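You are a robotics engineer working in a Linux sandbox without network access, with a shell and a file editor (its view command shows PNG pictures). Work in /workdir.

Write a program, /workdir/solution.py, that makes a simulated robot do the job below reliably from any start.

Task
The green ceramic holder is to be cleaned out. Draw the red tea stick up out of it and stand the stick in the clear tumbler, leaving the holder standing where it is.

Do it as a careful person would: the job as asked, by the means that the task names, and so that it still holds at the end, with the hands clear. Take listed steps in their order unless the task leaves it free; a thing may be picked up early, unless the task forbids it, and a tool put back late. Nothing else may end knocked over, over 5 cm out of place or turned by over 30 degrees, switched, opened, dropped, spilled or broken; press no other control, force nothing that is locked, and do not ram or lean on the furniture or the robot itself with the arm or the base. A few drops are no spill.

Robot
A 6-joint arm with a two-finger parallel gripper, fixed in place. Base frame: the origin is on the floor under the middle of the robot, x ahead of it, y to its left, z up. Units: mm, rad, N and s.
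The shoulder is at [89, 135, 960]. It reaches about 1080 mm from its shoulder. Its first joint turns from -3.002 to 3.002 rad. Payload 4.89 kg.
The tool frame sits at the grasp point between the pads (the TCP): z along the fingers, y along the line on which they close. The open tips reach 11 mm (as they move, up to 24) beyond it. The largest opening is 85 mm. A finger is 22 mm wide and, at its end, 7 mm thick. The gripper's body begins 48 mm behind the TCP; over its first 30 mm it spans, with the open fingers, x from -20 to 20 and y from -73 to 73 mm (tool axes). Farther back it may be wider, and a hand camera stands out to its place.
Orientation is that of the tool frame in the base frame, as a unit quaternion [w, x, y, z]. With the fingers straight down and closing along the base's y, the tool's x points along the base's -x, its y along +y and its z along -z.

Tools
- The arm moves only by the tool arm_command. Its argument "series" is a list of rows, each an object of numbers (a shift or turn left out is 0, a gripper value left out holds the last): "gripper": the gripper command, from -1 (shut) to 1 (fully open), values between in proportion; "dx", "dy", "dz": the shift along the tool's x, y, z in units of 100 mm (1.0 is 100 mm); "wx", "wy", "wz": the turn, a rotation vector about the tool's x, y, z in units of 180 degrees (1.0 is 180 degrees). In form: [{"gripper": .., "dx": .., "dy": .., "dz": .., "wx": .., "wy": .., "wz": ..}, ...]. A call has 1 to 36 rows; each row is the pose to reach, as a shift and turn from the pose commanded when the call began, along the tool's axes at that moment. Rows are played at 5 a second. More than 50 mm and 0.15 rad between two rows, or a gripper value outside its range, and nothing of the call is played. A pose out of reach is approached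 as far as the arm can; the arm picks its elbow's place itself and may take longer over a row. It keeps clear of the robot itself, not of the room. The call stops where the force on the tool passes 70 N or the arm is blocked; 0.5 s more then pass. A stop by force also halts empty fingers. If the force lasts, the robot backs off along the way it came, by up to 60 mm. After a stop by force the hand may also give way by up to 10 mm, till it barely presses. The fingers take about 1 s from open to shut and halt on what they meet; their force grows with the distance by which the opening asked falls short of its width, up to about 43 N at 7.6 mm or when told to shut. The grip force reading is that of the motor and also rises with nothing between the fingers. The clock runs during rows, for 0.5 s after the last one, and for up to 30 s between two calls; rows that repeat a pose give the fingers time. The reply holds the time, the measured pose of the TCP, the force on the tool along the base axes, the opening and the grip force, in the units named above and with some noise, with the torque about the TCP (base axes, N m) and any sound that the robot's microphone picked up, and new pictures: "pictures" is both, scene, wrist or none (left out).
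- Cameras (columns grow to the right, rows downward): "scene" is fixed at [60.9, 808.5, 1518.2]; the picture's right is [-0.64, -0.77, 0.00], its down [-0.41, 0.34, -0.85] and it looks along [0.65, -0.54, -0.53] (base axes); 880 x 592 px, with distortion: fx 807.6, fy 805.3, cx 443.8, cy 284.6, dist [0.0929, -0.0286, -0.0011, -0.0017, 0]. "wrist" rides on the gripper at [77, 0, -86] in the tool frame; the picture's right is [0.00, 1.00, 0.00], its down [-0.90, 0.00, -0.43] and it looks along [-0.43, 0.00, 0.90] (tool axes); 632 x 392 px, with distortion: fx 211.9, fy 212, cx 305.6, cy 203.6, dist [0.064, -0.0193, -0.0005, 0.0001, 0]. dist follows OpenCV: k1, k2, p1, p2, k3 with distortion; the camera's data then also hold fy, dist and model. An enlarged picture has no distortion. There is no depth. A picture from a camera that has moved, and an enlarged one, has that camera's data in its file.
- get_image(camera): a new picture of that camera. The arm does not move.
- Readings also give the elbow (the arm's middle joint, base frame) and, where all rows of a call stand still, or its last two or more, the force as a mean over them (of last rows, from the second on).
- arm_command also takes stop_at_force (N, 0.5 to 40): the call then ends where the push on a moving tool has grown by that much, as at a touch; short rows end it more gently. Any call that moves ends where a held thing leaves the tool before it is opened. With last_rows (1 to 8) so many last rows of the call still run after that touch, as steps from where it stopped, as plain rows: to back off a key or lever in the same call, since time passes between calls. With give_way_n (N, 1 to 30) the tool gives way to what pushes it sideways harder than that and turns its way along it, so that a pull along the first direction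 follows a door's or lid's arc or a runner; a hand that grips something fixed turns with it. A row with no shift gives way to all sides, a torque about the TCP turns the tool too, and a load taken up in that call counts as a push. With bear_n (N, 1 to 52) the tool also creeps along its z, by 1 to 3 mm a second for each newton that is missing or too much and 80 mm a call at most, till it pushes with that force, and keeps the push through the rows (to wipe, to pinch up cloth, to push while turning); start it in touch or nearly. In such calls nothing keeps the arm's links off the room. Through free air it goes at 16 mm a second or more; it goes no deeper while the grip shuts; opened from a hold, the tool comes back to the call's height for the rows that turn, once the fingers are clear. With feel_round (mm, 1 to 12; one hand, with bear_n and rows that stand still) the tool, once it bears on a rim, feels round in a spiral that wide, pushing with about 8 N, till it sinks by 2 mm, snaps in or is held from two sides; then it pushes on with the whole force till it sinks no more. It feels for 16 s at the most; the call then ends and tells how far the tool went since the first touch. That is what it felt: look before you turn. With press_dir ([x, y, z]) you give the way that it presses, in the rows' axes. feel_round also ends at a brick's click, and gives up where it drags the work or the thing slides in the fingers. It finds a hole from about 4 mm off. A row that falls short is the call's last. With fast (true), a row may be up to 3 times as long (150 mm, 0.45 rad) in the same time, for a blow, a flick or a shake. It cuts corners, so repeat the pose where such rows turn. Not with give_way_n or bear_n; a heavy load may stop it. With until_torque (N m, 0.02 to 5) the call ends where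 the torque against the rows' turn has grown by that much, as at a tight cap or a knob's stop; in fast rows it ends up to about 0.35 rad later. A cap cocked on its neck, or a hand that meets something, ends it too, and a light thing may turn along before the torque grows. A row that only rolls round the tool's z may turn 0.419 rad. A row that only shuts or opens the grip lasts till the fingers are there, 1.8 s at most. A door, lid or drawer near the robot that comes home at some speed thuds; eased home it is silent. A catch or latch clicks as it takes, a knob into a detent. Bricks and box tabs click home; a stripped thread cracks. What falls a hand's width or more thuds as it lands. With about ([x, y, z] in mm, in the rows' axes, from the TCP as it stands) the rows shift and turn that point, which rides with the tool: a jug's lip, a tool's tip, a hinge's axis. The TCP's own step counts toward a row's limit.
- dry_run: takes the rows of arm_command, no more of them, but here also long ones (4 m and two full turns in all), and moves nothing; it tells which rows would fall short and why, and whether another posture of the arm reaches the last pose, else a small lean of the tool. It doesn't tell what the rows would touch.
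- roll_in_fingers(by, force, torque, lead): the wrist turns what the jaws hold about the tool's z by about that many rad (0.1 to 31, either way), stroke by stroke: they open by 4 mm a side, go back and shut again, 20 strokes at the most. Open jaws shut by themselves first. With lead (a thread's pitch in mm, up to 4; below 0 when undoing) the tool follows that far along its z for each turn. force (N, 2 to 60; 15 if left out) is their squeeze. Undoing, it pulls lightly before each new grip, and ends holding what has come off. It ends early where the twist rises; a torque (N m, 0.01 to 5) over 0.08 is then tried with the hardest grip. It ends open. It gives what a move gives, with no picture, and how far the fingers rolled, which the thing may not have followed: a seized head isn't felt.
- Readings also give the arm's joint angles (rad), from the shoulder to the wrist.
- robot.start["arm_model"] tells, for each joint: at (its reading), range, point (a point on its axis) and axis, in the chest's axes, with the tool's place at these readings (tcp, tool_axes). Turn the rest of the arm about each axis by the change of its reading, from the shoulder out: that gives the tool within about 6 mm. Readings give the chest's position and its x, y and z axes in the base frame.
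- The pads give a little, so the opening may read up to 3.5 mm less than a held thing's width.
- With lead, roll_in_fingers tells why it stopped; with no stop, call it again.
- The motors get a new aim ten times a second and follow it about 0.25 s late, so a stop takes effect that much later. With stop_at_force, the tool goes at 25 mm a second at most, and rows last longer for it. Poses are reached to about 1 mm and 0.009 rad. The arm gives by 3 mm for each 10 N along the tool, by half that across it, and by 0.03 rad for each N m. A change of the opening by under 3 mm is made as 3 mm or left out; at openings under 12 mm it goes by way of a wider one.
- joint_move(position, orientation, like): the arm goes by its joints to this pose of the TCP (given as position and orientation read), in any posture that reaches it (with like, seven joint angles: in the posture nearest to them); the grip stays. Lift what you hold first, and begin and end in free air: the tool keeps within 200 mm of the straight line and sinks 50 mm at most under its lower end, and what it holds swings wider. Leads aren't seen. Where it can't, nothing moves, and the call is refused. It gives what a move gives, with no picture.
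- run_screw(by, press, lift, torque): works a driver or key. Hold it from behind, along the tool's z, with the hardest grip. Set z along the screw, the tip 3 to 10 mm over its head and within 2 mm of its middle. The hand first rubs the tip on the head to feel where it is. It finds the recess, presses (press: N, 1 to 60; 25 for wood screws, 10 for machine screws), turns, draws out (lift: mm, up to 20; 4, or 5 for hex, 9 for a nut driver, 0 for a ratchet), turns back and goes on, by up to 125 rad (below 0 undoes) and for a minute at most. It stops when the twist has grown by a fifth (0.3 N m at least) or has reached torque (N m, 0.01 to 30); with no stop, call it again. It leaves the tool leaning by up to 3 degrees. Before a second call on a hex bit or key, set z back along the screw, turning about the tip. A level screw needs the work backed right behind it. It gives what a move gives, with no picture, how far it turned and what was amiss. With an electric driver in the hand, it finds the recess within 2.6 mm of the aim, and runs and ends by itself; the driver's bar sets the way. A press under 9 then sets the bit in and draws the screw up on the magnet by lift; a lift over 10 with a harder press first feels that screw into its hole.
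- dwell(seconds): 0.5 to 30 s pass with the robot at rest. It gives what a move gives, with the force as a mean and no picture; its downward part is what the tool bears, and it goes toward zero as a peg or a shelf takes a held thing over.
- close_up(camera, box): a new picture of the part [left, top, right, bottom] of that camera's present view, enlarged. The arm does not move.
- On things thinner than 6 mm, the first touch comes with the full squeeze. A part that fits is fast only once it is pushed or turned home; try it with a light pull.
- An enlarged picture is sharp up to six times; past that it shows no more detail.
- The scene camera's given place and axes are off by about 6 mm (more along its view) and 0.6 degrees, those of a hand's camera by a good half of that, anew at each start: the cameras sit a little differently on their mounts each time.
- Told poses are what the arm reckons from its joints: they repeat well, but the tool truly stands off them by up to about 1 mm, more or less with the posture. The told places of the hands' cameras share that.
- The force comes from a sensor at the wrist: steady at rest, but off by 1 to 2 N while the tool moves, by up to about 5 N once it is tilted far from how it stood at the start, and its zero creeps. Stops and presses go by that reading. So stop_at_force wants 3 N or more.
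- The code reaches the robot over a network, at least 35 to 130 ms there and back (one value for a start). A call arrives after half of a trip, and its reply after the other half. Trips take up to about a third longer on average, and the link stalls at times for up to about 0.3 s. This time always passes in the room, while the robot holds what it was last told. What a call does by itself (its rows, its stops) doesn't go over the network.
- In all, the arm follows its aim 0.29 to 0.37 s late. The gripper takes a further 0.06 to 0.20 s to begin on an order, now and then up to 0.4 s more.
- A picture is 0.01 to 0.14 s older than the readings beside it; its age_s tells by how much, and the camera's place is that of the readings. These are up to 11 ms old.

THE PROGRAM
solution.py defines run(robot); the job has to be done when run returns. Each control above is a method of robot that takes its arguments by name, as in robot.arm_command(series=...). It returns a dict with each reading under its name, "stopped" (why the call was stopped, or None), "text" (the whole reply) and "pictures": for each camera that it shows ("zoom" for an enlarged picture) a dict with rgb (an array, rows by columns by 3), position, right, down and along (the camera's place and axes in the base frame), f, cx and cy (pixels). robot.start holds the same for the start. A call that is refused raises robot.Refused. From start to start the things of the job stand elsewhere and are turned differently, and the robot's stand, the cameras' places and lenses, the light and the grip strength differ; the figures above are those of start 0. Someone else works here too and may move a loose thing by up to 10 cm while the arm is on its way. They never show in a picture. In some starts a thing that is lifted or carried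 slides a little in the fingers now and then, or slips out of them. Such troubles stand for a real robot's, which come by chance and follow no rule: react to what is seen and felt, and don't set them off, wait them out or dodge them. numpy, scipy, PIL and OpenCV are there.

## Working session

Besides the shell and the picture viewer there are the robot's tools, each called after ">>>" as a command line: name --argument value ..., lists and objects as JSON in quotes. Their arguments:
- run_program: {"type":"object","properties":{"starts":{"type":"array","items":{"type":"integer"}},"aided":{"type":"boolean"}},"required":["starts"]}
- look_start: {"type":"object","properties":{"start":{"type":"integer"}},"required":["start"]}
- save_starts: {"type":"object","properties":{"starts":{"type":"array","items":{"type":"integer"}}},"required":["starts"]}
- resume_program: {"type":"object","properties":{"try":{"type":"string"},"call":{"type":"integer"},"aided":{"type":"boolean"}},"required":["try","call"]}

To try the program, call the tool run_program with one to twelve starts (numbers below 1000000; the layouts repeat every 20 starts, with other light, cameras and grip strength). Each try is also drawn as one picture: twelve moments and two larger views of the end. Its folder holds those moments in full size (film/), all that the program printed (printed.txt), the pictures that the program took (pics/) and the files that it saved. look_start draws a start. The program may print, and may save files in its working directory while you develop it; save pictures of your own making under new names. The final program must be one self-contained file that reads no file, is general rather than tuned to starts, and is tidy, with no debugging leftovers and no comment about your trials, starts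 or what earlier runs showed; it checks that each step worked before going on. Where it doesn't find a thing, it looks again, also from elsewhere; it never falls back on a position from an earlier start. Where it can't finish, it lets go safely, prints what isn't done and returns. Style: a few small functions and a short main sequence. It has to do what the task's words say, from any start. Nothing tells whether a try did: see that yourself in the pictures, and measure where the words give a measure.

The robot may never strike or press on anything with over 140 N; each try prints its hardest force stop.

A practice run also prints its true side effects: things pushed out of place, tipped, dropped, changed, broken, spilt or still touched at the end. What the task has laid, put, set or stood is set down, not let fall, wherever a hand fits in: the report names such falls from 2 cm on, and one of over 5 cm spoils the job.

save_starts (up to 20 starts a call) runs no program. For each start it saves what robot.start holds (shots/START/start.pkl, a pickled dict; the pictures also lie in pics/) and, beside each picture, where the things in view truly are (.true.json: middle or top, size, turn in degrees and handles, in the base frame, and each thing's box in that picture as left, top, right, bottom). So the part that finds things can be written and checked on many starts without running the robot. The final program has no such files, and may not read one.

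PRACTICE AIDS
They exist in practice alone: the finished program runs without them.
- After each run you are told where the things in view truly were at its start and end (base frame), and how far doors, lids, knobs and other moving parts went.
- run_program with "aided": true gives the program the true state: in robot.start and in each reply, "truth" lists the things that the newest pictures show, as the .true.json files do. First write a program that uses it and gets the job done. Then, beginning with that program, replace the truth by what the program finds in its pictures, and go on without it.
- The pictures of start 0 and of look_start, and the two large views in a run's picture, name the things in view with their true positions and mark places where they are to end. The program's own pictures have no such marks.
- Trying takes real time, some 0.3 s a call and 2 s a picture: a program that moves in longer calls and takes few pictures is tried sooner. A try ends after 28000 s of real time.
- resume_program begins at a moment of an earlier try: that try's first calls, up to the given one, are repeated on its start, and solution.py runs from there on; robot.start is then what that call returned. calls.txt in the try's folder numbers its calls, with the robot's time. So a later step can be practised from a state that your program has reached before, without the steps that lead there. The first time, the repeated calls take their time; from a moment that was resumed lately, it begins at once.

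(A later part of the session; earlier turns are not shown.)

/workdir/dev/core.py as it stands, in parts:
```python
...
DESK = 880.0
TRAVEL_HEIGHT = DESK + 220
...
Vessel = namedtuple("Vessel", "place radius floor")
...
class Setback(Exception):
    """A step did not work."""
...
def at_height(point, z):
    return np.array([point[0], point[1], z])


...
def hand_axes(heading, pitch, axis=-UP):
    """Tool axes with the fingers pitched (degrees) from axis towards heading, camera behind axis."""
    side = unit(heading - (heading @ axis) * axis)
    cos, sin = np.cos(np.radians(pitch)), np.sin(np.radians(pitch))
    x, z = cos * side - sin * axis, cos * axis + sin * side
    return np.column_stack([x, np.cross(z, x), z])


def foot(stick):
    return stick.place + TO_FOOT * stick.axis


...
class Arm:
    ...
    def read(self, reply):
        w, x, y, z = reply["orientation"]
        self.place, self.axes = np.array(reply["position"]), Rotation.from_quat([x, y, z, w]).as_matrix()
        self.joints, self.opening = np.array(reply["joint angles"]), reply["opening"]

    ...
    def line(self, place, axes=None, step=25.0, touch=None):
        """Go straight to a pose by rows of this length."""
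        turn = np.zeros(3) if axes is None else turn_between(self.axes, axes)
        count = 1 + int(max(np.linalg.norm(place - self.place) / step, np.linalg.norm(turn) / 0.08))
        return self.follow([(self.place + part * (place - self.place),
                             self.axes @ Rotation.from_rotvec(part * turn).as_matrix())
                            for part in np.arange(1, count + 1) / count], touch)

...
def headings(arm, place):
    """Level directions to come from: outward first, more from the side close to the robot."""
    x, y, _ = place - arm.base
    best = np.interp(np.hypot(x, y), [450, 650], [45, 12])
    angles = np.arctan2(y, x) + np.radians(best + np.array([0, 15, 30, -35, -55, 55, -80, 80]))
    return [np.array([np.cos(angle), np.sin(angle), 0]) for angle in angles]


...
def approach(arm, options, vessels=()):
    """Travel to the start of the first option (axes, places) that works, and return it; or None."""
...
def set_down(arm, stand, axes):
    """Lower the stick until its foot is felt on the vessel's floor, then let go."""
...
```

View /workdir/runs/008_start111/film.png

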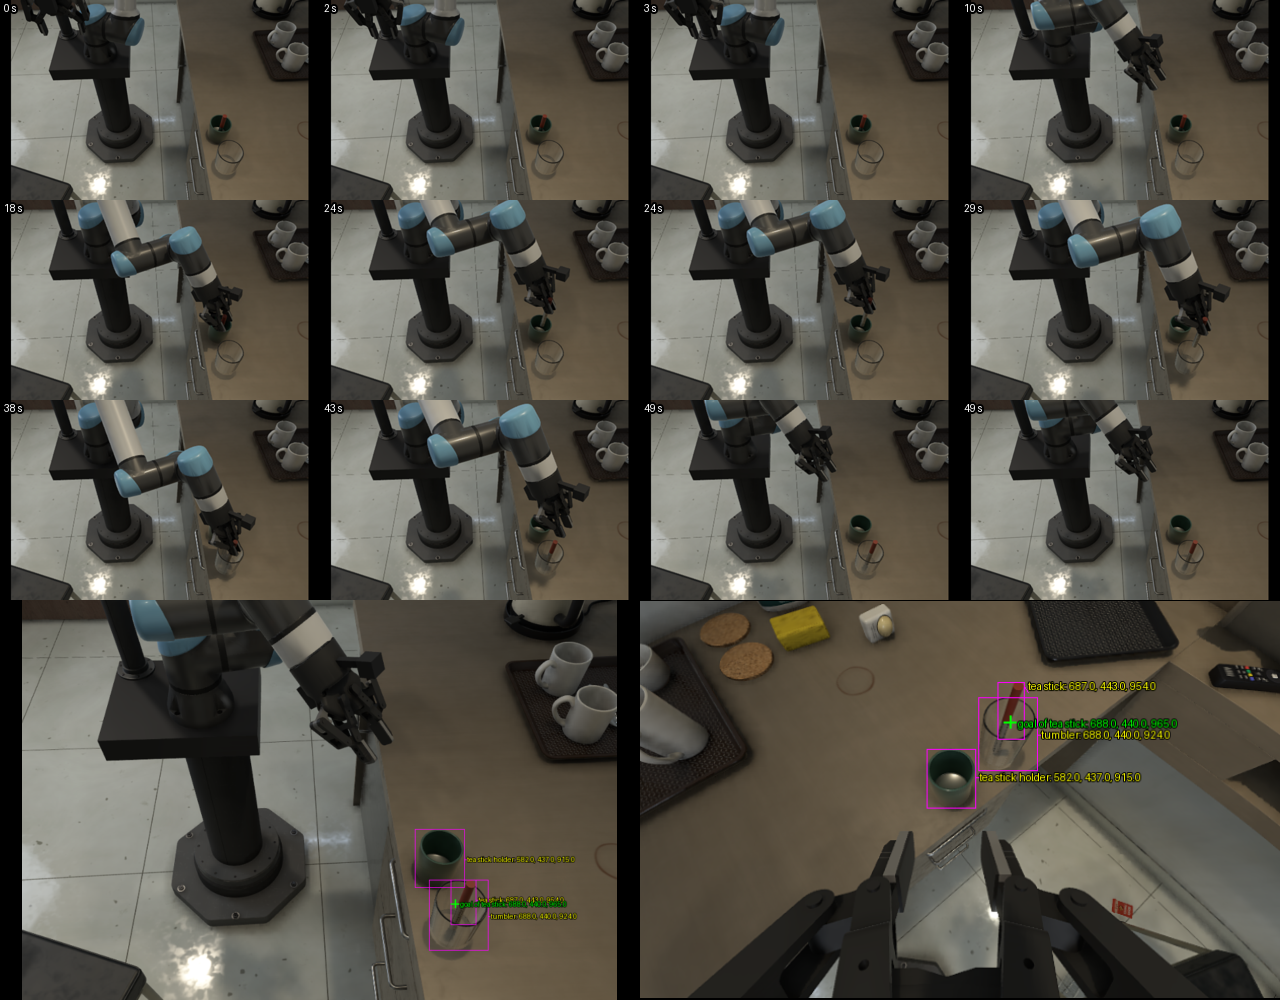

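```bash
cd /workdir; for s in 100 101 102 103 104 105 106 107 108 109 110 111; do echo == $s; grep -E "fit_stick|stopped|PRINT" runs/008_start$s/log.txt | cut -c1-150; done; cat runs/008_start100/printed.txt
```

```text
== 100
   fit_stick (array([622.74, 398.81, 959.9 ]), array([-0.01,  0.02, -1.  ]), 0.03)
   fit_stick (array([622.13, 411.16, 990.83]), array([ 0.01,  0.  , -1.  ]), 0.04)
   fit_stick (array([622.48, 412.2 , 991.61]), array([ 0.01,  0.01, -1.  ]), 0.05)
32 arm 20 4 37.7 [683.3, 620.6, 993.4] [-0.5, -0.1, -1.4] 12.3 stopped in row 18: the force on the tool changed by as much as was asked; the commanded
   fit_stick (array([681.  , 620.27, 998.21]), array([ 0., -0., -1.]), 0.06)
PRINT The stick stands in the tumbler.
== 101
   fit_stick (array([484.06, 705.17, 979.65]), array([-0., -0., -1.]), 0.04)
   fit_stick (array([479.76, 708.69, 984.46]), array([ 0.,  0., -1.]), 0.05)
   fit_stick (array([479.31, 708.49, 984.1 ]), array([ 0.,  0., -1.]), 0.05)
32 arm 20 4 37.1 [845.5, 617.9, 992.8] [1.6, 2.2, 0.1] 12.0 stopped in row 18: the force on the tool changed by as much as was asked; the commanded po
   fit_stick (array([844.65, 619.92, 990.94]), array([-0.01, -0.  , -1.  ]), 0.06)
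PRINT The stick stands in the tumbler.
== 102
   fit_stick (array([618.82, 190.7 , 986.87]), array([-0.  , -0.01, -1.  ]), 0.07)
   fit_stick (array([633.72, 189.33, 986.28]), array([ 0.01, -0.  , -1.  ]), 0.05)
   fit_stick (array([630.51, 187.37, 990.35]), array([ 0.03,  0.02, -1.  ]), 0.06)
32 arm 20 4 41.3 [1121.7, -32.2, 992.7] [-0.3, 1.5, 3.2] 12.2 stopped in row 18: the force on the tool changed by as much as was asked; the commanded 
   fit_stick (array([1127.98,  -35.73,  992.21]), array([-0.01, -0.01, -1.  ]), 0.07)
PRINT The stick stands in the tumbler.
== 103
   fit_stick (array([679.21, 483.94, 974.15]), array([ 0.01,  0.  , -1.  ]), 0.04)
   fit_stick (array([673.66, 493.37, 989.14]), array([ 0.01,  0.01, -1.  ]), 0.04)
   fit_stick (array([673.98, 494.15, 988.73]), array([ 0.01,  0.01, -1.  ]), 0.04)
32 arm 20 4 38.2 [542.5, 444.4, 992.5] [1.0, -1.4, 0.3] 12.0 stopped in row 17: the force on the tool changed by as much as was asked; the commanded p
   fit_stick (array([542.11, 444.  , 996.92]), array([ 0.01,  0.01, -1.  ]), 0.07)
PRINT The stick stands in the tumbler.
== 104
   fit_stick (array([283.12, 435.1 , 994.06]), array([ 0., -0., -1.]), 0.05)
   fit_stick (array([272.51, 433.66, 980.31]), array([ 0., -0., -1.]), 0.06)
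   fit_stick (array([272.55, 432.77, 982.97]), array([-0.  ,  0.01, -1.  ]), 0.04)
38 arm 20 4 36.2 [686.9, 507.2, 993.5] [0.4, -0.5, -0.1] 12.0 stopped in row 17: the force on the tool changed by as much as was asked; the commanded 
   fit_stick (array([683.99, 506.57, 990.64]), array([ 0.01,  0.01, -1.  ]), 0.06)
PRINT The stick stands in the tumbler.
== 105
   fit_stick (array([482.21, 415.01, 993.95]), array([-0.01,  0.  , -1.  ]), 0.05)
   fit_stick (array([478.87, 423.37, 985.67]), array([ 0.  ,  0.01, -1.  ]), 0.05)
   fit_stick (array([478.83, 423.76, 984.66]), array([ 0.  ,  0.01, -1.  ]), 0.04)
32 arm 19 4 35.0 [694.1, 443.5, 991.5] [1.5, -0.2, 0.4] 12.0 stopped in row 16: the force on the tool changed by as much as was asked; the commanded p
   fit_stick (array([696.88, 442.99, 991.26]), array([ 0., -0., -1.]), 0.05)
PRINT The stick stands in the tumbler.
== 106
   fit_stick (array([338.56, 531.65, 988.57]), array([-0.01, -0.01, -1.  ]), 0.03)
   fit_stick (array([333.61, 523.48, 989.66]), array([-0.01,  0.  , -1.  ]), 0.05)
   fit_stick (array([334.1 , 524.78, 990.55]), array([-0.  ,  0.01, -1.  ]), 0.04)
32 arm 20 4 37.2 [515.0, 377.8, 992.7] [-1.7, 0.1, 3.3] 12.4 stopped in row 17: the force on the tool changed by as much as was asked; the commanded p
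   fit_stick (array([517.47, 378.27, 993.89]), array([-0.01, -0.01, -1.  ]), 0.06)
PRINT The stick stands in the tumbler.
== 107
   fit_stick (array([545.64, 630.37, 977.09]), array([-0.01,  0.01, -1.  ]), 0.05)
   fit_stick (array([553.95, 635.11, 981.28]), array([-0.  , -0.01, -1.  ]), 0.05)
   fit_stick (array([552.6 , 634.06, 983.89]), array([ 0.01,  0.01, -1.  ]), 0.06)
32 arm 20 4 37.2 [728.0, 375.9, 992.9] [-0.6, -0.2, 0.4] 12.0 stopped in row 17: the force on the tool changed by as much as was asked; the commanded 
   fit_stick (array([729.38, 376.05, 989.34]), array([ 0., -0., -1.]), 0.07)
PRINT The stick stands in the tumbler.
== 108
   fit_stick (array([531.11, 530.55, 989.6 ]), array([ 0.01, -0.  , -1.  ]), 0.03)
   fit_stick (array([535.58, 522.17, 984.35]), array([ 0.01,  0.01, -1.  ]), 0.05)
   fit_stick (array([534.68, 521.24, 984.42]), array([ 0.01,  0.01, -1.  ]), 0.04)
32 arm 20 4 37.2 [650.7, 686.0, 993.1] [0.1, -1.6, -0.7] 12.0 stopped in row 18: the force on the tool changed by as much as was asked; the commanded 
   fit_stick (array([649.31, 685.55, 994.45]), array([ 0.01,  0.02, -1.  ]), 0.07)
PRINT The stick stands in the tumbler.
== 109
   fit_stick (array([165.85, 448.82, 994.11]), array([ 0.01, -0.01, -1.  ]), 0.06)
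   fit_stick (array([159.51, 434.66, 990.1 ]), array([-0.01,  0.  , -1.  ]), 0.04)
   fit_stick (array([159.91, 436.97, 989.56]), array([-0.01,  0.01, -1.  ]), 0.03)
34 arm 20 4 39.1 [605.1, 663.7, 992.2] [0.1, 0.5, 0.8] 12.4 stopped in row 17: the force on the tool changed by as much as was asked; the commanded po
   fit_stick (array([604.44, 663.97, 995.32]), array([-0., -0., -1.]), 0.06)
PRINT The stick stands in the tumbler.
== 110
   fit_stick (array([579.22, 413.06, 982.46]), array([-0.01,  0.01, -1.  ]), 0.05)
   fit_stick (array([590.91, 412.65, 982.36]), array([ 0.  , -0.01, -1.  ]), 0.05)
   fit_stick (array([590.49, 411.9 , 985.08]), array([ 0.01,  0.  , -1.  ]), 0.06)
32 arm 20 4 39.3 [703.9, 643.6, 992.8] [-0.4, -0.3, 1.4] 11.9 stopped in row 17: the force on the tool changed by as much as was asked; the commanded 
   fit_stick (array([705.58, 641.42, 990.77]), array([-0., -0., -1.]), 0.05)
PRINT The stick stands in the tumbler.
== 111
   fit_stick (array([600.66, 442.85, 993.07]), array([-0., -0., -1.]), 0.04)
   fit_stick (array([592.76, 436.8 , 988.84]), array([ 0.01,  0.01, -1.  ]), 0.04)
   fit_stick (array([594.04, 437.84, 986.93]), array([ 0.01,  0.01, -1.  ]), 0.03)
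32 arm 20 4 38.3 [686.8, 443.4, 992.2] [-1.3, -0.1, -0.1] 12.0 stopped in row 17: the force on the tool changed by as much as was asked; the commanded
   fit_stick (array([685.31, 446.08, 992.69]), array([-0., -0., -1.]), 0.07)
PRINT The stick stands in the tumbler.
The stick stands in the tumbler.
```

```bash
cd /workdir; cat > dev/stage.py <<'EOF'

# ---- practice only: stage an awkward scene by setting the stick down tilted, then let the program go on
_KIND = '@KIND@'
_real_stand = stand_in_tumbler
_staged = []
def stand_in_tumbler(arm, things):
    if _staged:
        return _real_stand(arm, things)
    _staged.append(1)
    rng = np.random.default_rng(int(abs(arm.robot.start['position'][0]) * 10))
    if _KIND == 'desk':
        v = Vessel(at_height((things.holder.place + things.tumbler.place) / 2, DESK + 5), 1.0, DESK)
    else:
        v = getattr(things, _KIND)
    up = np.degrees(np.arctan2(-arm.held.axis[0], arm.held.axis[2]))
    def opts():
        for _ in range(30):
            a = rng.uniform(0, 2 * np.pi)
            for h in headings(arm, v.place)[:3]:
                axes = Rotation.from_rotvec(np.radians(11) * np.array([np.cos(a), np.sin(a), 0])).as_matrix() @ hand_axes(h, up)
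                low = axes @ foot(arm.held)
                stand = at_height(v.place - low + 38 * axes @ arm.held.axis, v.floor - low[2])
                yield axes, [at_height(stand, TRAVEL_HEIGHT), stand]
    axes, (above, stand) = approach(arm, opts(), (things.holder, things.tumbler))
    arm.line(above, axes)
    set_down(arm, stand, axes)
    raise Setback('STAGED ' + _KIND)
EOF
mk(){ (cat dev/core.py; sed "s/@KIND@/$1/" dev/stage.py; cat dev/tail.py) > solution.py; }; mk desk; python -c "import ast;ast.parse(open('solution.py').read())"
```

```text
(no output)
```

>>> run_program --starts '[1,2,4,7,9,6]' --aided true

```text
start 1: the program ran to its end; ended at 59 s after 81 calls; force stops 0; side effects: none; picture: runs/009_start1/film.png
truly, at the start (base frame, mm): tea stick middle [482.0, 710.0, 946.0], turned -68.0 degrees; tumbler middle [848.0, 616.0, 924.0], turned -24.0 degrees; tea stick holder middle [477.0, 723.0, 915.0], turned -68.0 degrees; mug middle [195.0, 720.0, 928.0], turned -75.0 degrees; kettle switch middle [-12.0, 683.0, 918.0], turned to 0.0 degrees (shut 0.0, open 14.0); kettle lid middle [-64.0, 781.0, 1095.0], turned to -0.0 degrees (shut 0.0, open 82.0); mug middle [325.0, 720.0, 928.0], turned -110.0 degrees
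truly, at the end (base frame, mm): tea stick middle [758.0, 610.0, 886.0], turned 112.0 degrees; tumbler middle [848.0, 616.0, 924.0], turned -24.0 degrees; tea stick holder middle [477.0, 723.0, 915.0], turned -68.0 degrees; night light middle [740.0, 767.0, 901.0], turned 156.0 degrees; sponge middle [610.0, 860.0, 895.0]
truly, parts that move: kettle switch turns from 0 (shut) to 14 (open) degrees: 0 at the start, 0 to 0 on the way, 0 at the end; kettle lid turns from 0 (shut) to 82 (open) degrees: -0 at the start, -0 to -0 on the way, -0 at the end; spray bottle trigger turns from 0 (shut) to 20 (open) degrees: -0 at the start, -0 to -0 on the way, -0 at the end
Setback: STAGED desk.
Setback: no grip on the stick is in reach and clear.
Setback: no grip on the stick is in reach and clear.
Setback: no grip on the stick is in reach and clear.
Setback: no grip on the stick is in reach and clear.
Setback: no grip on the stick is in reach and clear.
Setback: no grip on the stick is in reach and clear.
Not done: the stick was not seen standing in the tumbler.

start 2: the program ran to its end; ended at 65 s after 82 calls; force stops 0; side effects: none; picture: runs/009_start2/film.png
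truly, at the start (base frame, mm): tea stick middle [630.0, 191.0, 946.0], turned -16.0 degrees; tumbler middle [1117.0, -28.0, 924.0], turned 78.0 degrees; tea stick holder middle [617.0, 195.0, 915.0], turned -16.0 degrees; mug middle [647.0, 442.0, 928.0], turned -120.0 degrees
truly, at the end (base frame, mm): tea stick middle [922.0, 107.0, 886.0], turned -64.0 degrees; tumbler middle [1117.0, -28.0, 924.0], turned 78.0 degrees; tea stick holder middle [617.0, 195.0, 915.0], turned -16.0 degrees; night light middle [1066.0, 90.0, 901.0], turned 51.0 degrees; mug middle [739.0, 350.0, 928.0], turned -155.0 degrees; sponge middle [1039.0, 247.0, 895.0]; coaster middle [951.0, 336.0, 883.0], turned -120.0 degrees; teaspoon middle [752.0, 455.0, 891.0], turned -45.0 degrees; mug middle [647.0, 442.0, 928.0], turned -120.0 degrees; teaspoon middle [774.0, 477.0, 891.0], turned -45.0 degrees
truly, parts that move: kettle switch turns from 0 (shut) to 14 (open) degrees: 0 at the start, 0 to 0 on the way, 0 at the end
Setback: STAGED desk.
Setback: no grip on the stick is in reach and clear.
Setback: no grip on the stick is in reach and clear.
Setback: no grip on the stick is in reach and clear.
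Setback: no grip on the stick is in reach and clear.
Setback: no grip on the stick is in reach and clear.
Setback: no grip on the stick is in reach and clear.
Not done: the stick was not seen standing in the tumbler.

start 4: the program ran to its end; ended at 60 s after 97 calls; force stops 0; side effects: none; picture: runs/009_start4/film.png
truly, at the start (base frame, mm): tea stick middle [274.0, 433.0, 946.0], turned -20.0 degrees; tumbler middle [689.0, 507.0, 924.0], turned 175.0 degrees; tea stick holder middle [261.0, 438.0, 915.0], turned -20.0 degrees; mug middle [95.0, 670.0, 928.0], turned -75.0 degrees; mug middle [225.0, 670.0, 928.0], turned -110.0 degrees; kettle lid middle [-164.0, 731.0, 1095.0], turned to -0.0 degrees (shut 0.0, open 82.0); kettle switch middle [-112.0, 633.0, 918.0], turned to 0.0 degrees (shut 0.0, open 14.0)
truly, at the end (base frame, mm): tea stick middle [526.0, 511.0, 886.0], turned -61.0 degrees; tumbler middle [689.0, 507.0, 924.0], turned 175.0 degrees; tea stick holder middle [261.0, 438.0, 915.0], turned -20.0 degrees; mug middle [225.0, 670.0, 928.0], turned -110.0 degrees; night light middle [640.0, 717.0, 901.0], turned 96.0 degrees
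truly, parts that move: kettle lid turns from 0 (shut) to 82 (open) degrees: -0 at the start, -0 to -0 on the way, -0 at the end; kettle switch turns from 0 (shut) to 14 (open) degrees: 0 at the start, 0 to 0 on the way, 0 at the end
Setback: STAGED desk.
Setback: no grip on the stick is in reach and clear.
Setback: no grip on the stick is in reach and clear.
Setback: no grip on the stick is in reach and clear.
Setback: no grip on the stick is in reach and clear.
Setback: no grip on the stick is in reach and clear.
Setback: no grip on the stick is in reach and clear.
Not done: the stick was not seen standing in the tumbler.

start 7: the program ran to its end; ended at 61 s after 81 calls; force stops 0; side effects: none; picture: runs/009_start7/film.png
truly, at the start (base frame, mm): tea stick middle [552.0, 634.0, 946.0], turned -169.0 degrees; tumbler middle [727.0, 376.0, 924.0], turned 69.0 degrees; tea stick holder middle [566.0, 637.0, 915.0], turned -169.0 degrees; mug middle [145.0, 720.0, 928.0], turned -75.0 degrees; mug middle [275.0, 720.0, 928.0], turned -110.0 degrees; kettle switch middle [-63.0, 683.0, 918.0], turned to 0.0 degrees (shut 0.0, open 14.0); kettle lid middle [-115.0, 781.0, 1095.0], turned to -0.0 degrees (shut 0.0, open 82.0)
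truly, at the end (base frame, mm): tea stick middle [678.0, 563.0, 886.0], turned 154.0 degrees; tumbler middle [727.0, 376.0, 924.0], turned 69.0 degrees; tea stick holder middle [566.0, 637.0, 915.0], turned -168.0 degrees; night light middle [690.0, 767.0, 901.0], turned 96.0 degrees; top drawer middle [566.0, 544.0, 702.0], slid to 0.0 (shut 0.0, open 370.0)
truly, parts that move: kettle switch turns from 0 (shut) to 14 (open) degrees: 0 at the start, 0 to 0 on the way, 0 at the end; kettle lid turns from 0 (shut) to 82 (open) degrees: -0 at the start, -0 to -0 on the way, -0 at the end; top drawer slides from 0 (shut) to 370 (open) mm: 0 at the start, 0 to 0 on the way, 0 at the end; spray bottle trigger turns from 0 (shut) to 20 (open) degrees: -0 at the start, -0 to -0 on the way, -0 at the end
Setback: STAGED desk.
Setback: no grip on the stick is in reach and clear.
Setback: no grip on the stick is in reach and clear.
Setback: no grip on the stick is in reach and clear.
Setback: no grip on the stick is in reach and clear.
Setback: no grip on the stick is in reach and clear.
Setback: no grip on the stick is in reach and clear.
Not done: the stick was not seen standing in the tumbler.

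start 9: the program ran to its end; ended at 63 s after 91 calls; force stops 0; side effects: none; picture: runs/009_start9/film.png
truly, at the start (base frame, mm): tea stick middle [157.0, 442.0, 946.0], turned 157.0 degrees; tumbler middle [608.0, 667.0, 924.0], turned 8.0 degrees; tea stick holder middle [170.0, 437.0, 915.0], turned 157.0 degrees
truly, at the end (base frame, mm): tea stick middle [441.0, 593.0, 886.0], turned 129.0 degrees; tumbler middle [608.0, 667.0, 924.0], turned 8.0 degrees; tea stick holder middle [170.0, 437.0, 915.0], turned 157.0 degrees; mug middle [225.0, 770.0, 928.0], turned -110.0 degrees
Setback: STAGED desk.
Setback: no grip on the stick is in reach and clear.
Setback: no grip on the stick is in reach and clear.
Setback: no grip on the stick is in reach and clear.
Setback: no grip on the stick is in reach and clear.
Setback: no grip on the stick is in reach and clear.
Setback: no grip on the stick is in reach and clear.
Not done: the stick was not seen standing in the tumbler.

start 6: the program ran to its end; ended at 134 s after 126 calls; force stops 0; side effects: none; picture: runs/009_start6/film.png
truly, at the start (base frame, mm): tea stick middle [333.0, 529.0, 946.0], turned 24.0 degrees; tumbler middle [514.0, 380.0, 924.0], turned -36.0 degrees; tea stick holder middle [320.0, 523.0, 915.0], turned 24.0 degrees
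truly, at the end (base frame, mm): tea stick middle [432.0, 542.0, 886.0], turned -11.0 degrees; tumbler middle [514.0, 380.0, 924.0], turned -36.0 degrees; tea stick holder middle [320.0, 523.0, 915.0], turned 24.0 degrees; mug middle [275.0, 720.0, 928.0], turned -110.0 degrees; coaster middle [435.0, 860.0, 883.0], turned -75.0 degrees; sponge middle [560.0, 860.0, 895.0]; night light middle [690.0, 767.0, 901.0], turned 96.0 degrees; teaspoon middle [210.0, 803.0, 891.0], turned 0.0 degrees; mug middle [145.0, 720.0, 928.0], turned -75.0 degrees; teaspoon middle [210.0, 835.0, 891.0], turned 0.0 degrees; tea tray middle [210.0, 815.0, 889.0], turned -90.0 degrees; spray bottle trigger middle [540.0, 993.0, 1105.0], turned to -0.0 degrees (shut 0.0, open 20.0); sugar dish middle [275.0, 915.0, 906.0], turned -90.0 degrees; spray bottle middle [575.0, 984.0, 1015.0], turned -15.0 degrees; coaster middle [435.0, 975.0, 883.0], turned -90.0 degrees; top drawer middle [566.0, 544.0, 702.0], slid to 0.0 (shut 0.0, open 370.0)
truly, parts that move: top drawer slides from 0 (shut) to 370 (open) mm: 0 at the start, 0 to 0 on the way, 0 at the end; kettle switch turns from 0 (shut) to 14 (open) degrees: 0 at the start, 0 to 0 on the way, 0 at the end; spray bottle trigger turns from 0 (shut) to 20 (open) degrees: -0 at the start, -0 to -0 on the way, -0 at the end
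Setback: STAGED desk.
Setback: the stick is not where it was.
Setback: the stick slipped out of the fingers.
Setback: the stick is not where it was.
Setback: the stick is not where it was.
Setback: the stick is not where it was.
Setback: the stick is not where it was.
Not done: the stick was not seen standing in the tumbler.
```

```bash
cd /workdir; for s in 7 9; do echo == $s; sed -n '/STAGED/,$p' runs/009_start$s/log.txt | cut -c1-200 | head -36; done; echo == 6; sed -n '/STAGED/,$p' runs/009_start6/log.txt | cut -c1-220 | grep -v -E "get_image|close_up"| head -120
```

```text
== 7
PRINT Setback: STAGED desk.
29 arm 3  41.2 [646.4, 517.9, 1100.1] [0.0, 0.3, -1.5] 30.4  ('tea s', [678.0, 563.0, 886.0], 90)
30 arm 1  42.3 [646.9, 518.9, 1100.1] [0.0, 0.1, -1.1] 40.6  ('tea s', [678.0, 563.0, 886.0], 90)
31 dry_run every row is in reach
32 arm 5  44.1 [561.9, 402.5, 1099.4] [0.8, 0.9, -2.0] 40.6  ('tea s', [678.0, 563.0, 886.0], 90)
   approach (array([ 0.42,  0.57, -0.71]), array([ 562.21,  403.66, 1100.  ]))
33 get_image {'camera': 'wrist'}
34 close_up {'camera': 'wrist', 'box': [246, 104, 351, 170]}
   fit_stick (array([694.24, 597.44, 886.92]), array([ 0.45,  0.88, -0.12]), 0.19)
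   point_to_foot [-0.45 -0.88  0.12]
35 dry_run every row is in reach
36 arm 2  45.7 [592.9, 451.5, 1100.4] [0.6, 0.7, -1.8] 40.6  ('tea s', [678.0, 563.0, 886.0], 90)
   approach (array([ 0.4 ,  0.58, -0.71]), array([ 592.7 ,  450.84, 1100.  ]))
37 get_image {'camera': 'wrist'}
38 close_up {'camera': 'wrist', 'box': [252, 132, 358, 198]}
   fit_stick (array([695.09, 597.76, 884.59]), array([ 0.45,  0.89, -0.09]), 0.18)
   point_to_foot [-0.45 -0.89 -0.  ]
39 get_image {'camera': 'wrist'}
   match_holder (-0.06, array([635.09, 549.76, 950.  ]))
40 get_image {'camera': 'wrist'}
   match_tumbler (0.77, array([726.97, 377.08, 968.  ]))
41 close_up {'camera': 'wrist', 'box': [380, 201, 504, 321]}
   match_tumbler (0.79, array([726.97, 376.08, 968.  ]))
   approach None
PRINT Setback: no grip on the stick is in reach and clear.
42 arm 1  47.6 [592.9, 451.2, 1100.3] [0.5, 0.2, -1.7] 40.6  ('tea s', [678.0, 563.0, 886.0], 90)
43 dry_run every row is in reach
44 arm 1  48.6 [592.6, 450.2, 1100.3] [0.6, 0.8, -1.6] 40.6  ('tea s', [678.0, 563.0, 886.0], 90)
   approach (array([ 0.4 ,  0.58, -0.71]), array([ 592.75,  450.12, 1100.  ]))
45 get_image {'camera': 'wrist'}
46 close_up {'camera': 'wrist', 'box': [252, 133, 357, 198]}
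   fit_stick (array([698.57, 603.25, 872.91]), array([ 0.45,  0.9 , -0.01]), 0.17)
   point_to_foot [-0.45 -0.9  -0.  ]
47 get_image {'camera': 'wrist'}
   match_holder (-0.09, array([659.57, 663.25, 950.  ]))
48 get_image {'camera': 'wrist'}
== 9
PRINT Setback: STAGED desk.
31 arm 3  41.6 [402.1, 545.7, 1099.6] [0.8, 0.6, 1.5] 30.4  ('tea s', [441.0, 593.0, 886.0], 90)
32 arm 1  43.0 [402.1, 545.8, 1099.7] [0.9, 0.6, 1.3] 40.4  ('tea s', [441.0, 593.0, 886.0], 90)
33 dry_run every row is in reach
34 arm 4  44.7 [355.5, 411.5, 1100.0] [1.3, 0.7, 1.4] 40.4  ('tea s', [441.0, 593.0, 886.0], 90)
   approach (array([ 0.23,  0.67, -0.71]), array([ 355.63,  411.24, 1100.  ]))
35 get_image {'camera': 'wrist'}
36 close_up {'camera': 'wrist', 'box': [276, 108, 381, 174]}
   fit_stick (array([465.39, 605.5 , 897.77]), array([ 0.74,  0.65, -0.17]), 0.19)
   point_to_foot [-0.74 -0.65  0.17]
37 dry_run every row is in reach
38 arm 2  46.3 [401.9, 445.5, 1100.2] [0.9, 0.5, 2.3] 40.4  ('tea s', [441.0, 593.0, 886.0], 90)
   approach (array([ 0.26,  0.66, -0.71]), array([ 401.47,  445.58, 1100.  ]))
39 get_image {'camera': 'wrist'}
40 close_up {'camera': 'wrist', 'box': [252, 131, 358, 196]}
   fit_stick (array([472.19, 623.07, 865.85]), array([-0.8 , -0.6 , -0.11]), 0.14)
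   point_to_foot [-0.8  -0.6  -0.11]
41 get_image {'camera': 'wrist'}
   match_holder (-0.1, array([417.19, 665.07, 950.  ]))
42 get_image {'camera': 'wrist'}
   match_tumbler (0.81, array([607.33, 664.25, 968.  ]))
43 close_up {'camera': 'wrist', 'box': [326, 44, 431, 112]}
   match_tumbler (1.0, array([607.33, 663.25, 968.  ]))
44 dry_run would fall short: row 9, 10, 11, 12, 13, 14, 15, 16, 17, 18, 19, 20 (row 9: joint 6 at its end (1 is at the shoulder); short by 7.0 mm and 2.775 rad; 
45 dry_run would fall short: row 9, 10, 11, 12, 13, 14, 15, 16, 17, 18, 19, 20 (row 9: joint 6 at its end (1 is at the shoulder); short by 7.0 mm and 2.775 rad; 
   approach None
PRINT Setback: no grip on the stick is in reach and clear.
46 arm 1  48.3 [401.7, 445.4, 1100.1] [0.9, 0.5, 2.0] 40.4  ('tea s', [441.0, 593.0, 886.0], 90)
47 dry_run every row is in reach
48 arm 1  49.4 [402.6, 445.6, 1100.0] [0.7, 0.7, 1.6] 40.4  ('tea s', [441.0, 593.0, 886.0], 90)
   approach (array([ 0.26,  0.66, -0.71]), array([ 402.57,  446.1 , 1100.  ]))
49 get_image {'camera': 'wrist'}
50 close_up {'camera': 'wrist', 'box': [253, 133, 358, 199]}
   fit_stick (array([472.24, 622.56, 866.13]), array([-0.8 , -0.59, -0.11]), 0.15)
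   point_to_foot [-0.8  -0.59 -0.11]
51 get_image {'camera': 'wrist'}
== 6
PRINT Setback: STAGED desk.
33 arm 3  39.8 [416.0, 459.4, 1100.0] [-0.4, -0.6, -1.0] 29.6  ('tea s', [433.0, 515.0, 886.0], 90)
34 arm 1  41.3 [416.0, 459.4, 1099.9] [0.0, -0.6, -1.1] 40.7  ('tea s', [433.0, 515.0, 886.0], 90)
35 dry_run every row is in reach
36 arm 5  43.1 [381.6, 321.5, 1099.2] [-0.4, 0.3, -2.1] 40.7  ('tea s', [433.0, 515.0, 886.0], 90)
   approach (array([ 0.18,  0.68, -0.71]), array([ 380.43,  322.03, 1100.  ]))
   fit_stick (array([437.18, 546.09, 893.91]), array([ 0.22,  0.97, -0.13]), 0.26)
   point_to_foot [-0.22 -0.97  0.13]
39 dry_run every row is in reach
40 arm 2  44.9 [369.5, 385.3, 1100.4] [-0.3, -0.5, -2.5] 40.7  ('tea s', [433.0, 515.0, 886.0], 90)
   approach (array([ 0.27,  0.65, -0.71]), array([ 370.08,  385.12, 1100.  ]))
   fit_stick (array([444.22, 563.99, 858.7 ]), array([-0.2 , -0.96, -0.2 ]), 0.18)
   point_to_foot [-0.2  -0.96 -0.2 ]
   match_holder (-0.1, array([438.22, 606.99, 950.  ]))
   match_tumbler (0.97, array([512.83, 378.11, 968.  ]))
   match_tumbler (0.98, array([512.83, 378.11, 968.  ]))
46 dry_run every row is in reach
47 arm 14  49.5 [448.5, 586.7, 1099.7] [0.4, -0.9, 0.9] 40.7  ('tea s', [433.0, 515.0, 886.0], 90)
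   approach (array([-0.06, -0.28, -0.96]), array([ 444.91,  567.35, 1100.  ]))
48 arm 6  51.4 [449.5, 587.6, 961.7] [0.3, -1.0, 0.6] 40.7  ('tea s', [433.0, 515.0, 886.0], 90)
   fit_stick (array([439.53, 549.99, 890.03]), array([ 0.22,  0.98, -0.  ]), 0.06)
   point_to_foot [-0.22 -0.98 -0.  ]
PRINT Setback: the stick is not where it was.
51 arm 6  53.6 [448.7, 587.3, 1100.3] [0.3, -1.0, 0.4] 40.7  ('tea s', [433.0, 515.0, 886.0], 90)
52 arm 1  54.6 [448.8, 587.4, 1100.1] [0.4, -0.8, 0.3] 40.7  ('tea s', [433.0, 515.0, 886.0], 90)
53 dry_run every row is in reach
54 arm 14  58.3 [369.4, 384.6, 1099.1] [-0.2, 0.0, -1.9] 40.7  ('tea s', [433.0, 515.0, 886.0], 90)
   approach (array([ 0.27,  0.65, -0.71]), array([ 370.66,  384.26, 1100.  ]))
   fit_stick (array([438.5 , 549.26, 888.1 ]), array([ 0.22,  0.97, -0.09]), 0.16)
   point_to_foot [-0.23 -0.97 -0.  ]
   match_holder (-0.06, array([389.5 , 489.26, 950.  ]))
   match_tumbler (0.98, array([513.05, 378.16, 968.  ]))
   match_tumbler (0.96, array([513.05, 378.16, 968.  ]))
60 dry_run every row is in reach
61 arm 16  63.2 [446.7, 587.7, 1101.1] [1.1, -1.3, 1.3] 40.7  ('tea s', [433.0, 515.0, 886.0], 90)
   approach (array([-0.11, -0.46, -0.88]), array([ 439.29,  552.67, 1100.  ]))
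62 arm 5  64.9 [447.8, 587.3, 982.0] [0.8, -1.1, 0.7] 40.7  ('tea s', [433.0, 515.0, 886.0], 90)
   fit_stick (array([439.82, 549.75, 888.95]), array([-0.22, -0.98,  0.01]), 0.05)
   point_to_foot [-0.22 -0.98  0.  ]
65 arm 15 6 69.0 [440.4, 554.0, 920.2] [1.1, -0.8, 0.7] 40.7  ('tea s', [433.0, 515.0, 886.0], 90)
66 arm 24 4 72.7 [440.2, 553.9, 905.0] [1.0, -1.4, 1.7] 40.7 stopped in row 16: the force on the tool changed by as much as was asked; the commanded pose now lies on the r ('tea s', [433.0, 515.0, 886.0], 90)
67 arm 1  73.6 [440.2, 553.8, 908.3] [1.0, -1.7, 0.8] 40.7  ('tea s', [433.0, 515.0, 886.0], 90)
68 arm 1  75.2 [440.6, 553.1, 908.2] [0.9, -1.2, 0.8] 12.5  ('tea s', [432.0, 515.0, 886.0], 90)
69 arm 16 8 78.7 [440.5, 553.8, 976.6] [1.0, -1.5, 0.3] 0.0 stopped in row 15: the held thing left the tool; the commanded pose is now the measured one ('tea s', [432.0, 542.0, 886.0], 90)
PRINT Setback: the stick slipped out of the fingers.
70 arm 5  80.4 [440.3, 554.4, 1099.4] [1.1, -1.1, 0.6] 0.0  ('tea s', [432.0, 542.0, 886.0], 90)
71 arm 1  82.0 [440.4, 554.4, 1099.5] [0.9, -1.1, 0.4] 39.9  ('tea s', [432.0, 542.0, 886.0], 90)
72 dry_run every row is in reach
73 arm 16  86.0 [385.7, 421.8, 1100.4] [0.1, -0.6, -2.0] 39.9  ('tea s', [432.0, 542.0, 886.0], 90)
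   approach (array([ 0.27,  0.65, -0.71]), array([ 385.87,  421.82, 1100.  ]))
   fit_stick (array([440.52, 587.53, 864.61]), array([-0.17, -0.97, -0.16]), 0.16)
   point_to_foot [-0.17 -0.97 -0.16]
   match_holder (-0.08, array([439.52, 626.53, 950.  ]))
   match_tumbler (0.79, array([513.27, 377.81, 968.  ]))
   match_tumbler (0.8, array([513.27, 377.81, 968.  ]))
79 dry_run every row is in reach
80 arm 14  90.5 [444.3, 613.1, 1100.7] [1.3, -1.4, 0.5] 39.9  ('tea s', [432.0, 542.0, 886.0], 90)
   approach (array([-0.06, -0.32, -0.95]), array([ 441.13,  590.94, 1100.  ]))
81 arm 6  92.5 [445.8, 614.3, 966.2] [1.0, -0.8, 0.8] 39.9  ('tea s', [432.0, 542.0, 886.0], 90)
   fit_stick (array([438.17, 577.08, 889.53]), array([ 0.19,  0.98, -0.  ]), 0.04)
   point_to_foot [-0.19 -0.98 -0.  ]
PRINT Setback: the stick is not where it was.
84 arm 6  94.8 [445.5, 613.8, 1099.3] [0.7, -0.9, 0.1] 39.9  ('tea s', [432.0, 542.0, 886.0], 90)
85 arm 1  95.7 [445.4, 613.9, 1099.6] [0.5, -0.8, 0.2] 39.9  ('tea s', [432.0, 542.0, 886.0], 90)
86 dry_run every row is in reach
87 arm 14  99.3 [372.1, 409.2, 1100.2] [-0.2, -0.1, -2.7] 39.9  ('tea s', [432.0, 542.0, 886.0], 90)
   approach (array([ 0.25,  0.66, -0.71]), array([ 372.35,  409.25, 1100.  ]))
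   fit_stick (array([442.8 , 592.64, 857.27]), array([-0.16, -0.97, -0.2 ]), 0.19)
   point_to_foot [-0.16 -0.97 -0.2 ]
   match_holder (-0.08, array([430.8 , 626.64, 950.  ]))
   match_tumbler (0.92, array([512.87, 378.02, 968.  ]))
   match_tumbler (0.95, array([512.87, 378.02, 968.  ]))
93 dry_run every row is in reach
94 arm 14  103.8 [446.5, 616.0, 1101.0] [0.3, -0.9, 0.5] 39.9  ('tea s', [432.0, 542.0, 886.0], 90)
   approach (array([-0.05, -0.28, -0.96]), array([ 443.38,  596.02, 1100.  ]))
95 arm 6  105.7 [446.8, 615.5, 960.2] [0.4, -1.3, 0.6] 39.9  ('tea s', [432.0, 542.0, 886.0], 90)
   fit_stick (array([438.08, 577.4 , 889.93]), array([0.19, 0.98, 0.  ]), 0.04)
   point_to_foot [-0.19 -0.98 -0.  ]
PRINT Setback: the stick is not where it was.
98 arm 6  108.0 [445.9, 615.1, 1099.3] [0.4, -0.9, 0.2] 39.9  ('tea s', [432.0, 542.0, 886.0], 90)
99 arm 1  109.0 [445.9, 615.1, 1099.4] [0.6, -0.8, 0.3] 39.9  ('tea s', [432.0, 542.0, 886.0], 90)
100 dry_run every row is in reach
101 arm 14  112.7 [372.8, 411.1, 1100.2] [0.1, -0.1, -2.5] 39.9  ('tea s', [432.0, 542.0, 886.0], 90)
   approach (array([ 0.25,  0.66, -0.71]), array([ 373.38,  410.41, 1100.  ]))
   fit_stick (array([442.43, 590.89, 859.82]), array([-0.17, -0.97, -0.19]), 0.18)
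   point_to_foot [-0.17 -0.97 -0.19]
   match_holder (-0.08, array([434.43, 630.89, 950.  ]))
   match_tumbler (0.92, array([512.66, 378.51, 968.  ]))
   match_tumbler (0.89, array([512.66, 377.51, 968.  ]))
107 dry_run every row is in reach
108 arm 14  117.1 [445.4, 614.8, 1098.9] [0.3, -1.0, 0.3] 39.9  ('tea s', [432.0, 542.0, 886.0], 90)
   approach (array([-0.05, -0.29, -0.96]), array([ 443.02,  594.28, 1100.  ]))
109 arm 6  119.0 [447.5, 614.5, 962.8] [0.5, -1.4, 1.0] 39.9  ('tea s', [432.0, 542.0, 886.0], 90)
   fit_stick (array([438.08, 577.68, 890.05]), array([0.19, 0.98, 0.  ]), 0.04)
   point_to_foot [-0.19 -0.98 -0.  ]
PRINT Setback: the stick is not where it was.
112 arm 6  121.2 [447.2, 613.8, 1100.3] [0.6, -1.2, 0.5] 39.9  ('tea s', [432.0, 542.0, 886.0], 90)
113 arm 1  122.2 [447.2, 613.9, 1100.1] [0.6, -1.5, 0.3] 39.9  ('tea s', [432.0, 542.0, 886.0], 90)
114 dry_run every row is in reach
115 arm 14  125.8 [372.5, 410.8, 1099.6] [-0.6, -0.5, -2.2] 39.9  ('tea s', [432.0, 542.0, 886.0], 90)
   approach (array([ 0.25,  0.66, -0.71]), array([ 373.36,  410.06, 1100.  ]))
   fit_stick (array([435.98, 574.75, 891.94]), array([ 0.2 ,  0.97, -0.12]), 0.17)
   point_to_foot [-0.2  -0.97  0.12]
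   match_holder (-0.05, array([390.98, 514.75, 950.  ]))
   match_tumbler (0.86, array([512.42, 378.24, 968.  ]))
   match_tumbler (0.92, array([513.42, 378.24, 968.  ]))
121 dry_run every row is in reach
122 arm 14  130.4 [445.6, 622.4, 1098.2] [0.4, -1.2, 0.8] 39.9  ('tea s', [432.0, 542.0, 886.0], 90)
   approach (array([-0.06, -0.32, -0.95]), array([ 436.67,  578.16, 1100.  ]))
123 arm 5  132.1 [446.4, 621.9, 983.6] [0.7, -1.1, 0.8] 39.9  ('tea s', [432.0, 542.0, 886.0], 90)
   fit_stick (array([437.99, 577.08, 889.75]), array([-0.19, -0.98,  0.  ]), 0.04)
   point_to_foot [-0.19 -0.98  0.  ]
PRINT Setback: the stick is not where it was.
PRINT Not done: the stick was not seen standing in the tumbler.
126 arm 5  134.2 [445.3, 621.7, 1099.6] [0.5, -1.3, 0.3] 39.9  ('tea s', [432.0, 542.0, 886.0], 90)
```

View /workdir/runs/009_start6/film.png

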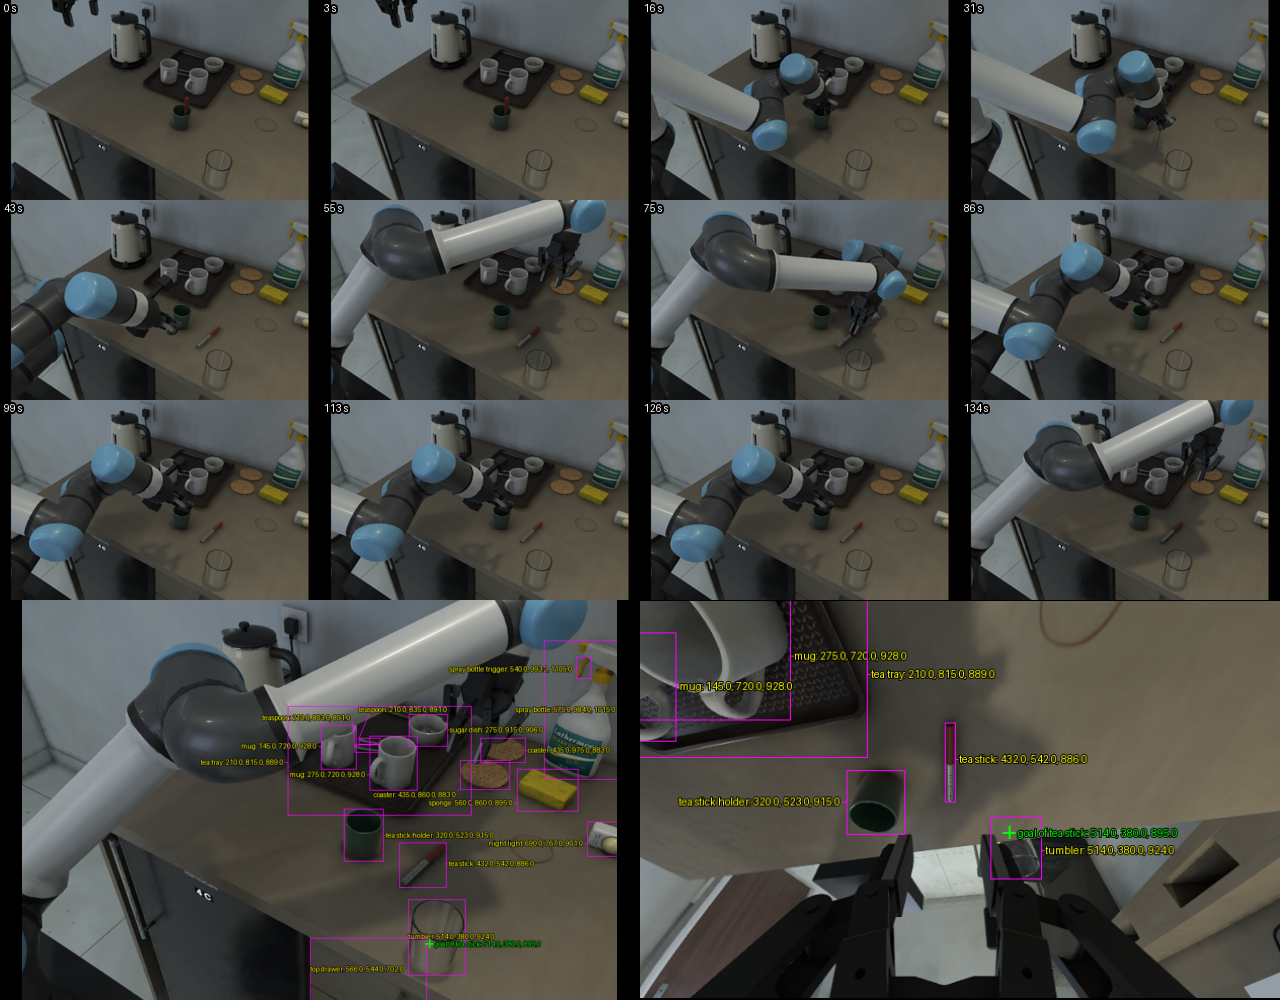

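```bash
cd /workdir; cat dev/core.py dev/tail.py > solution.py
```

```text
(no output)
```

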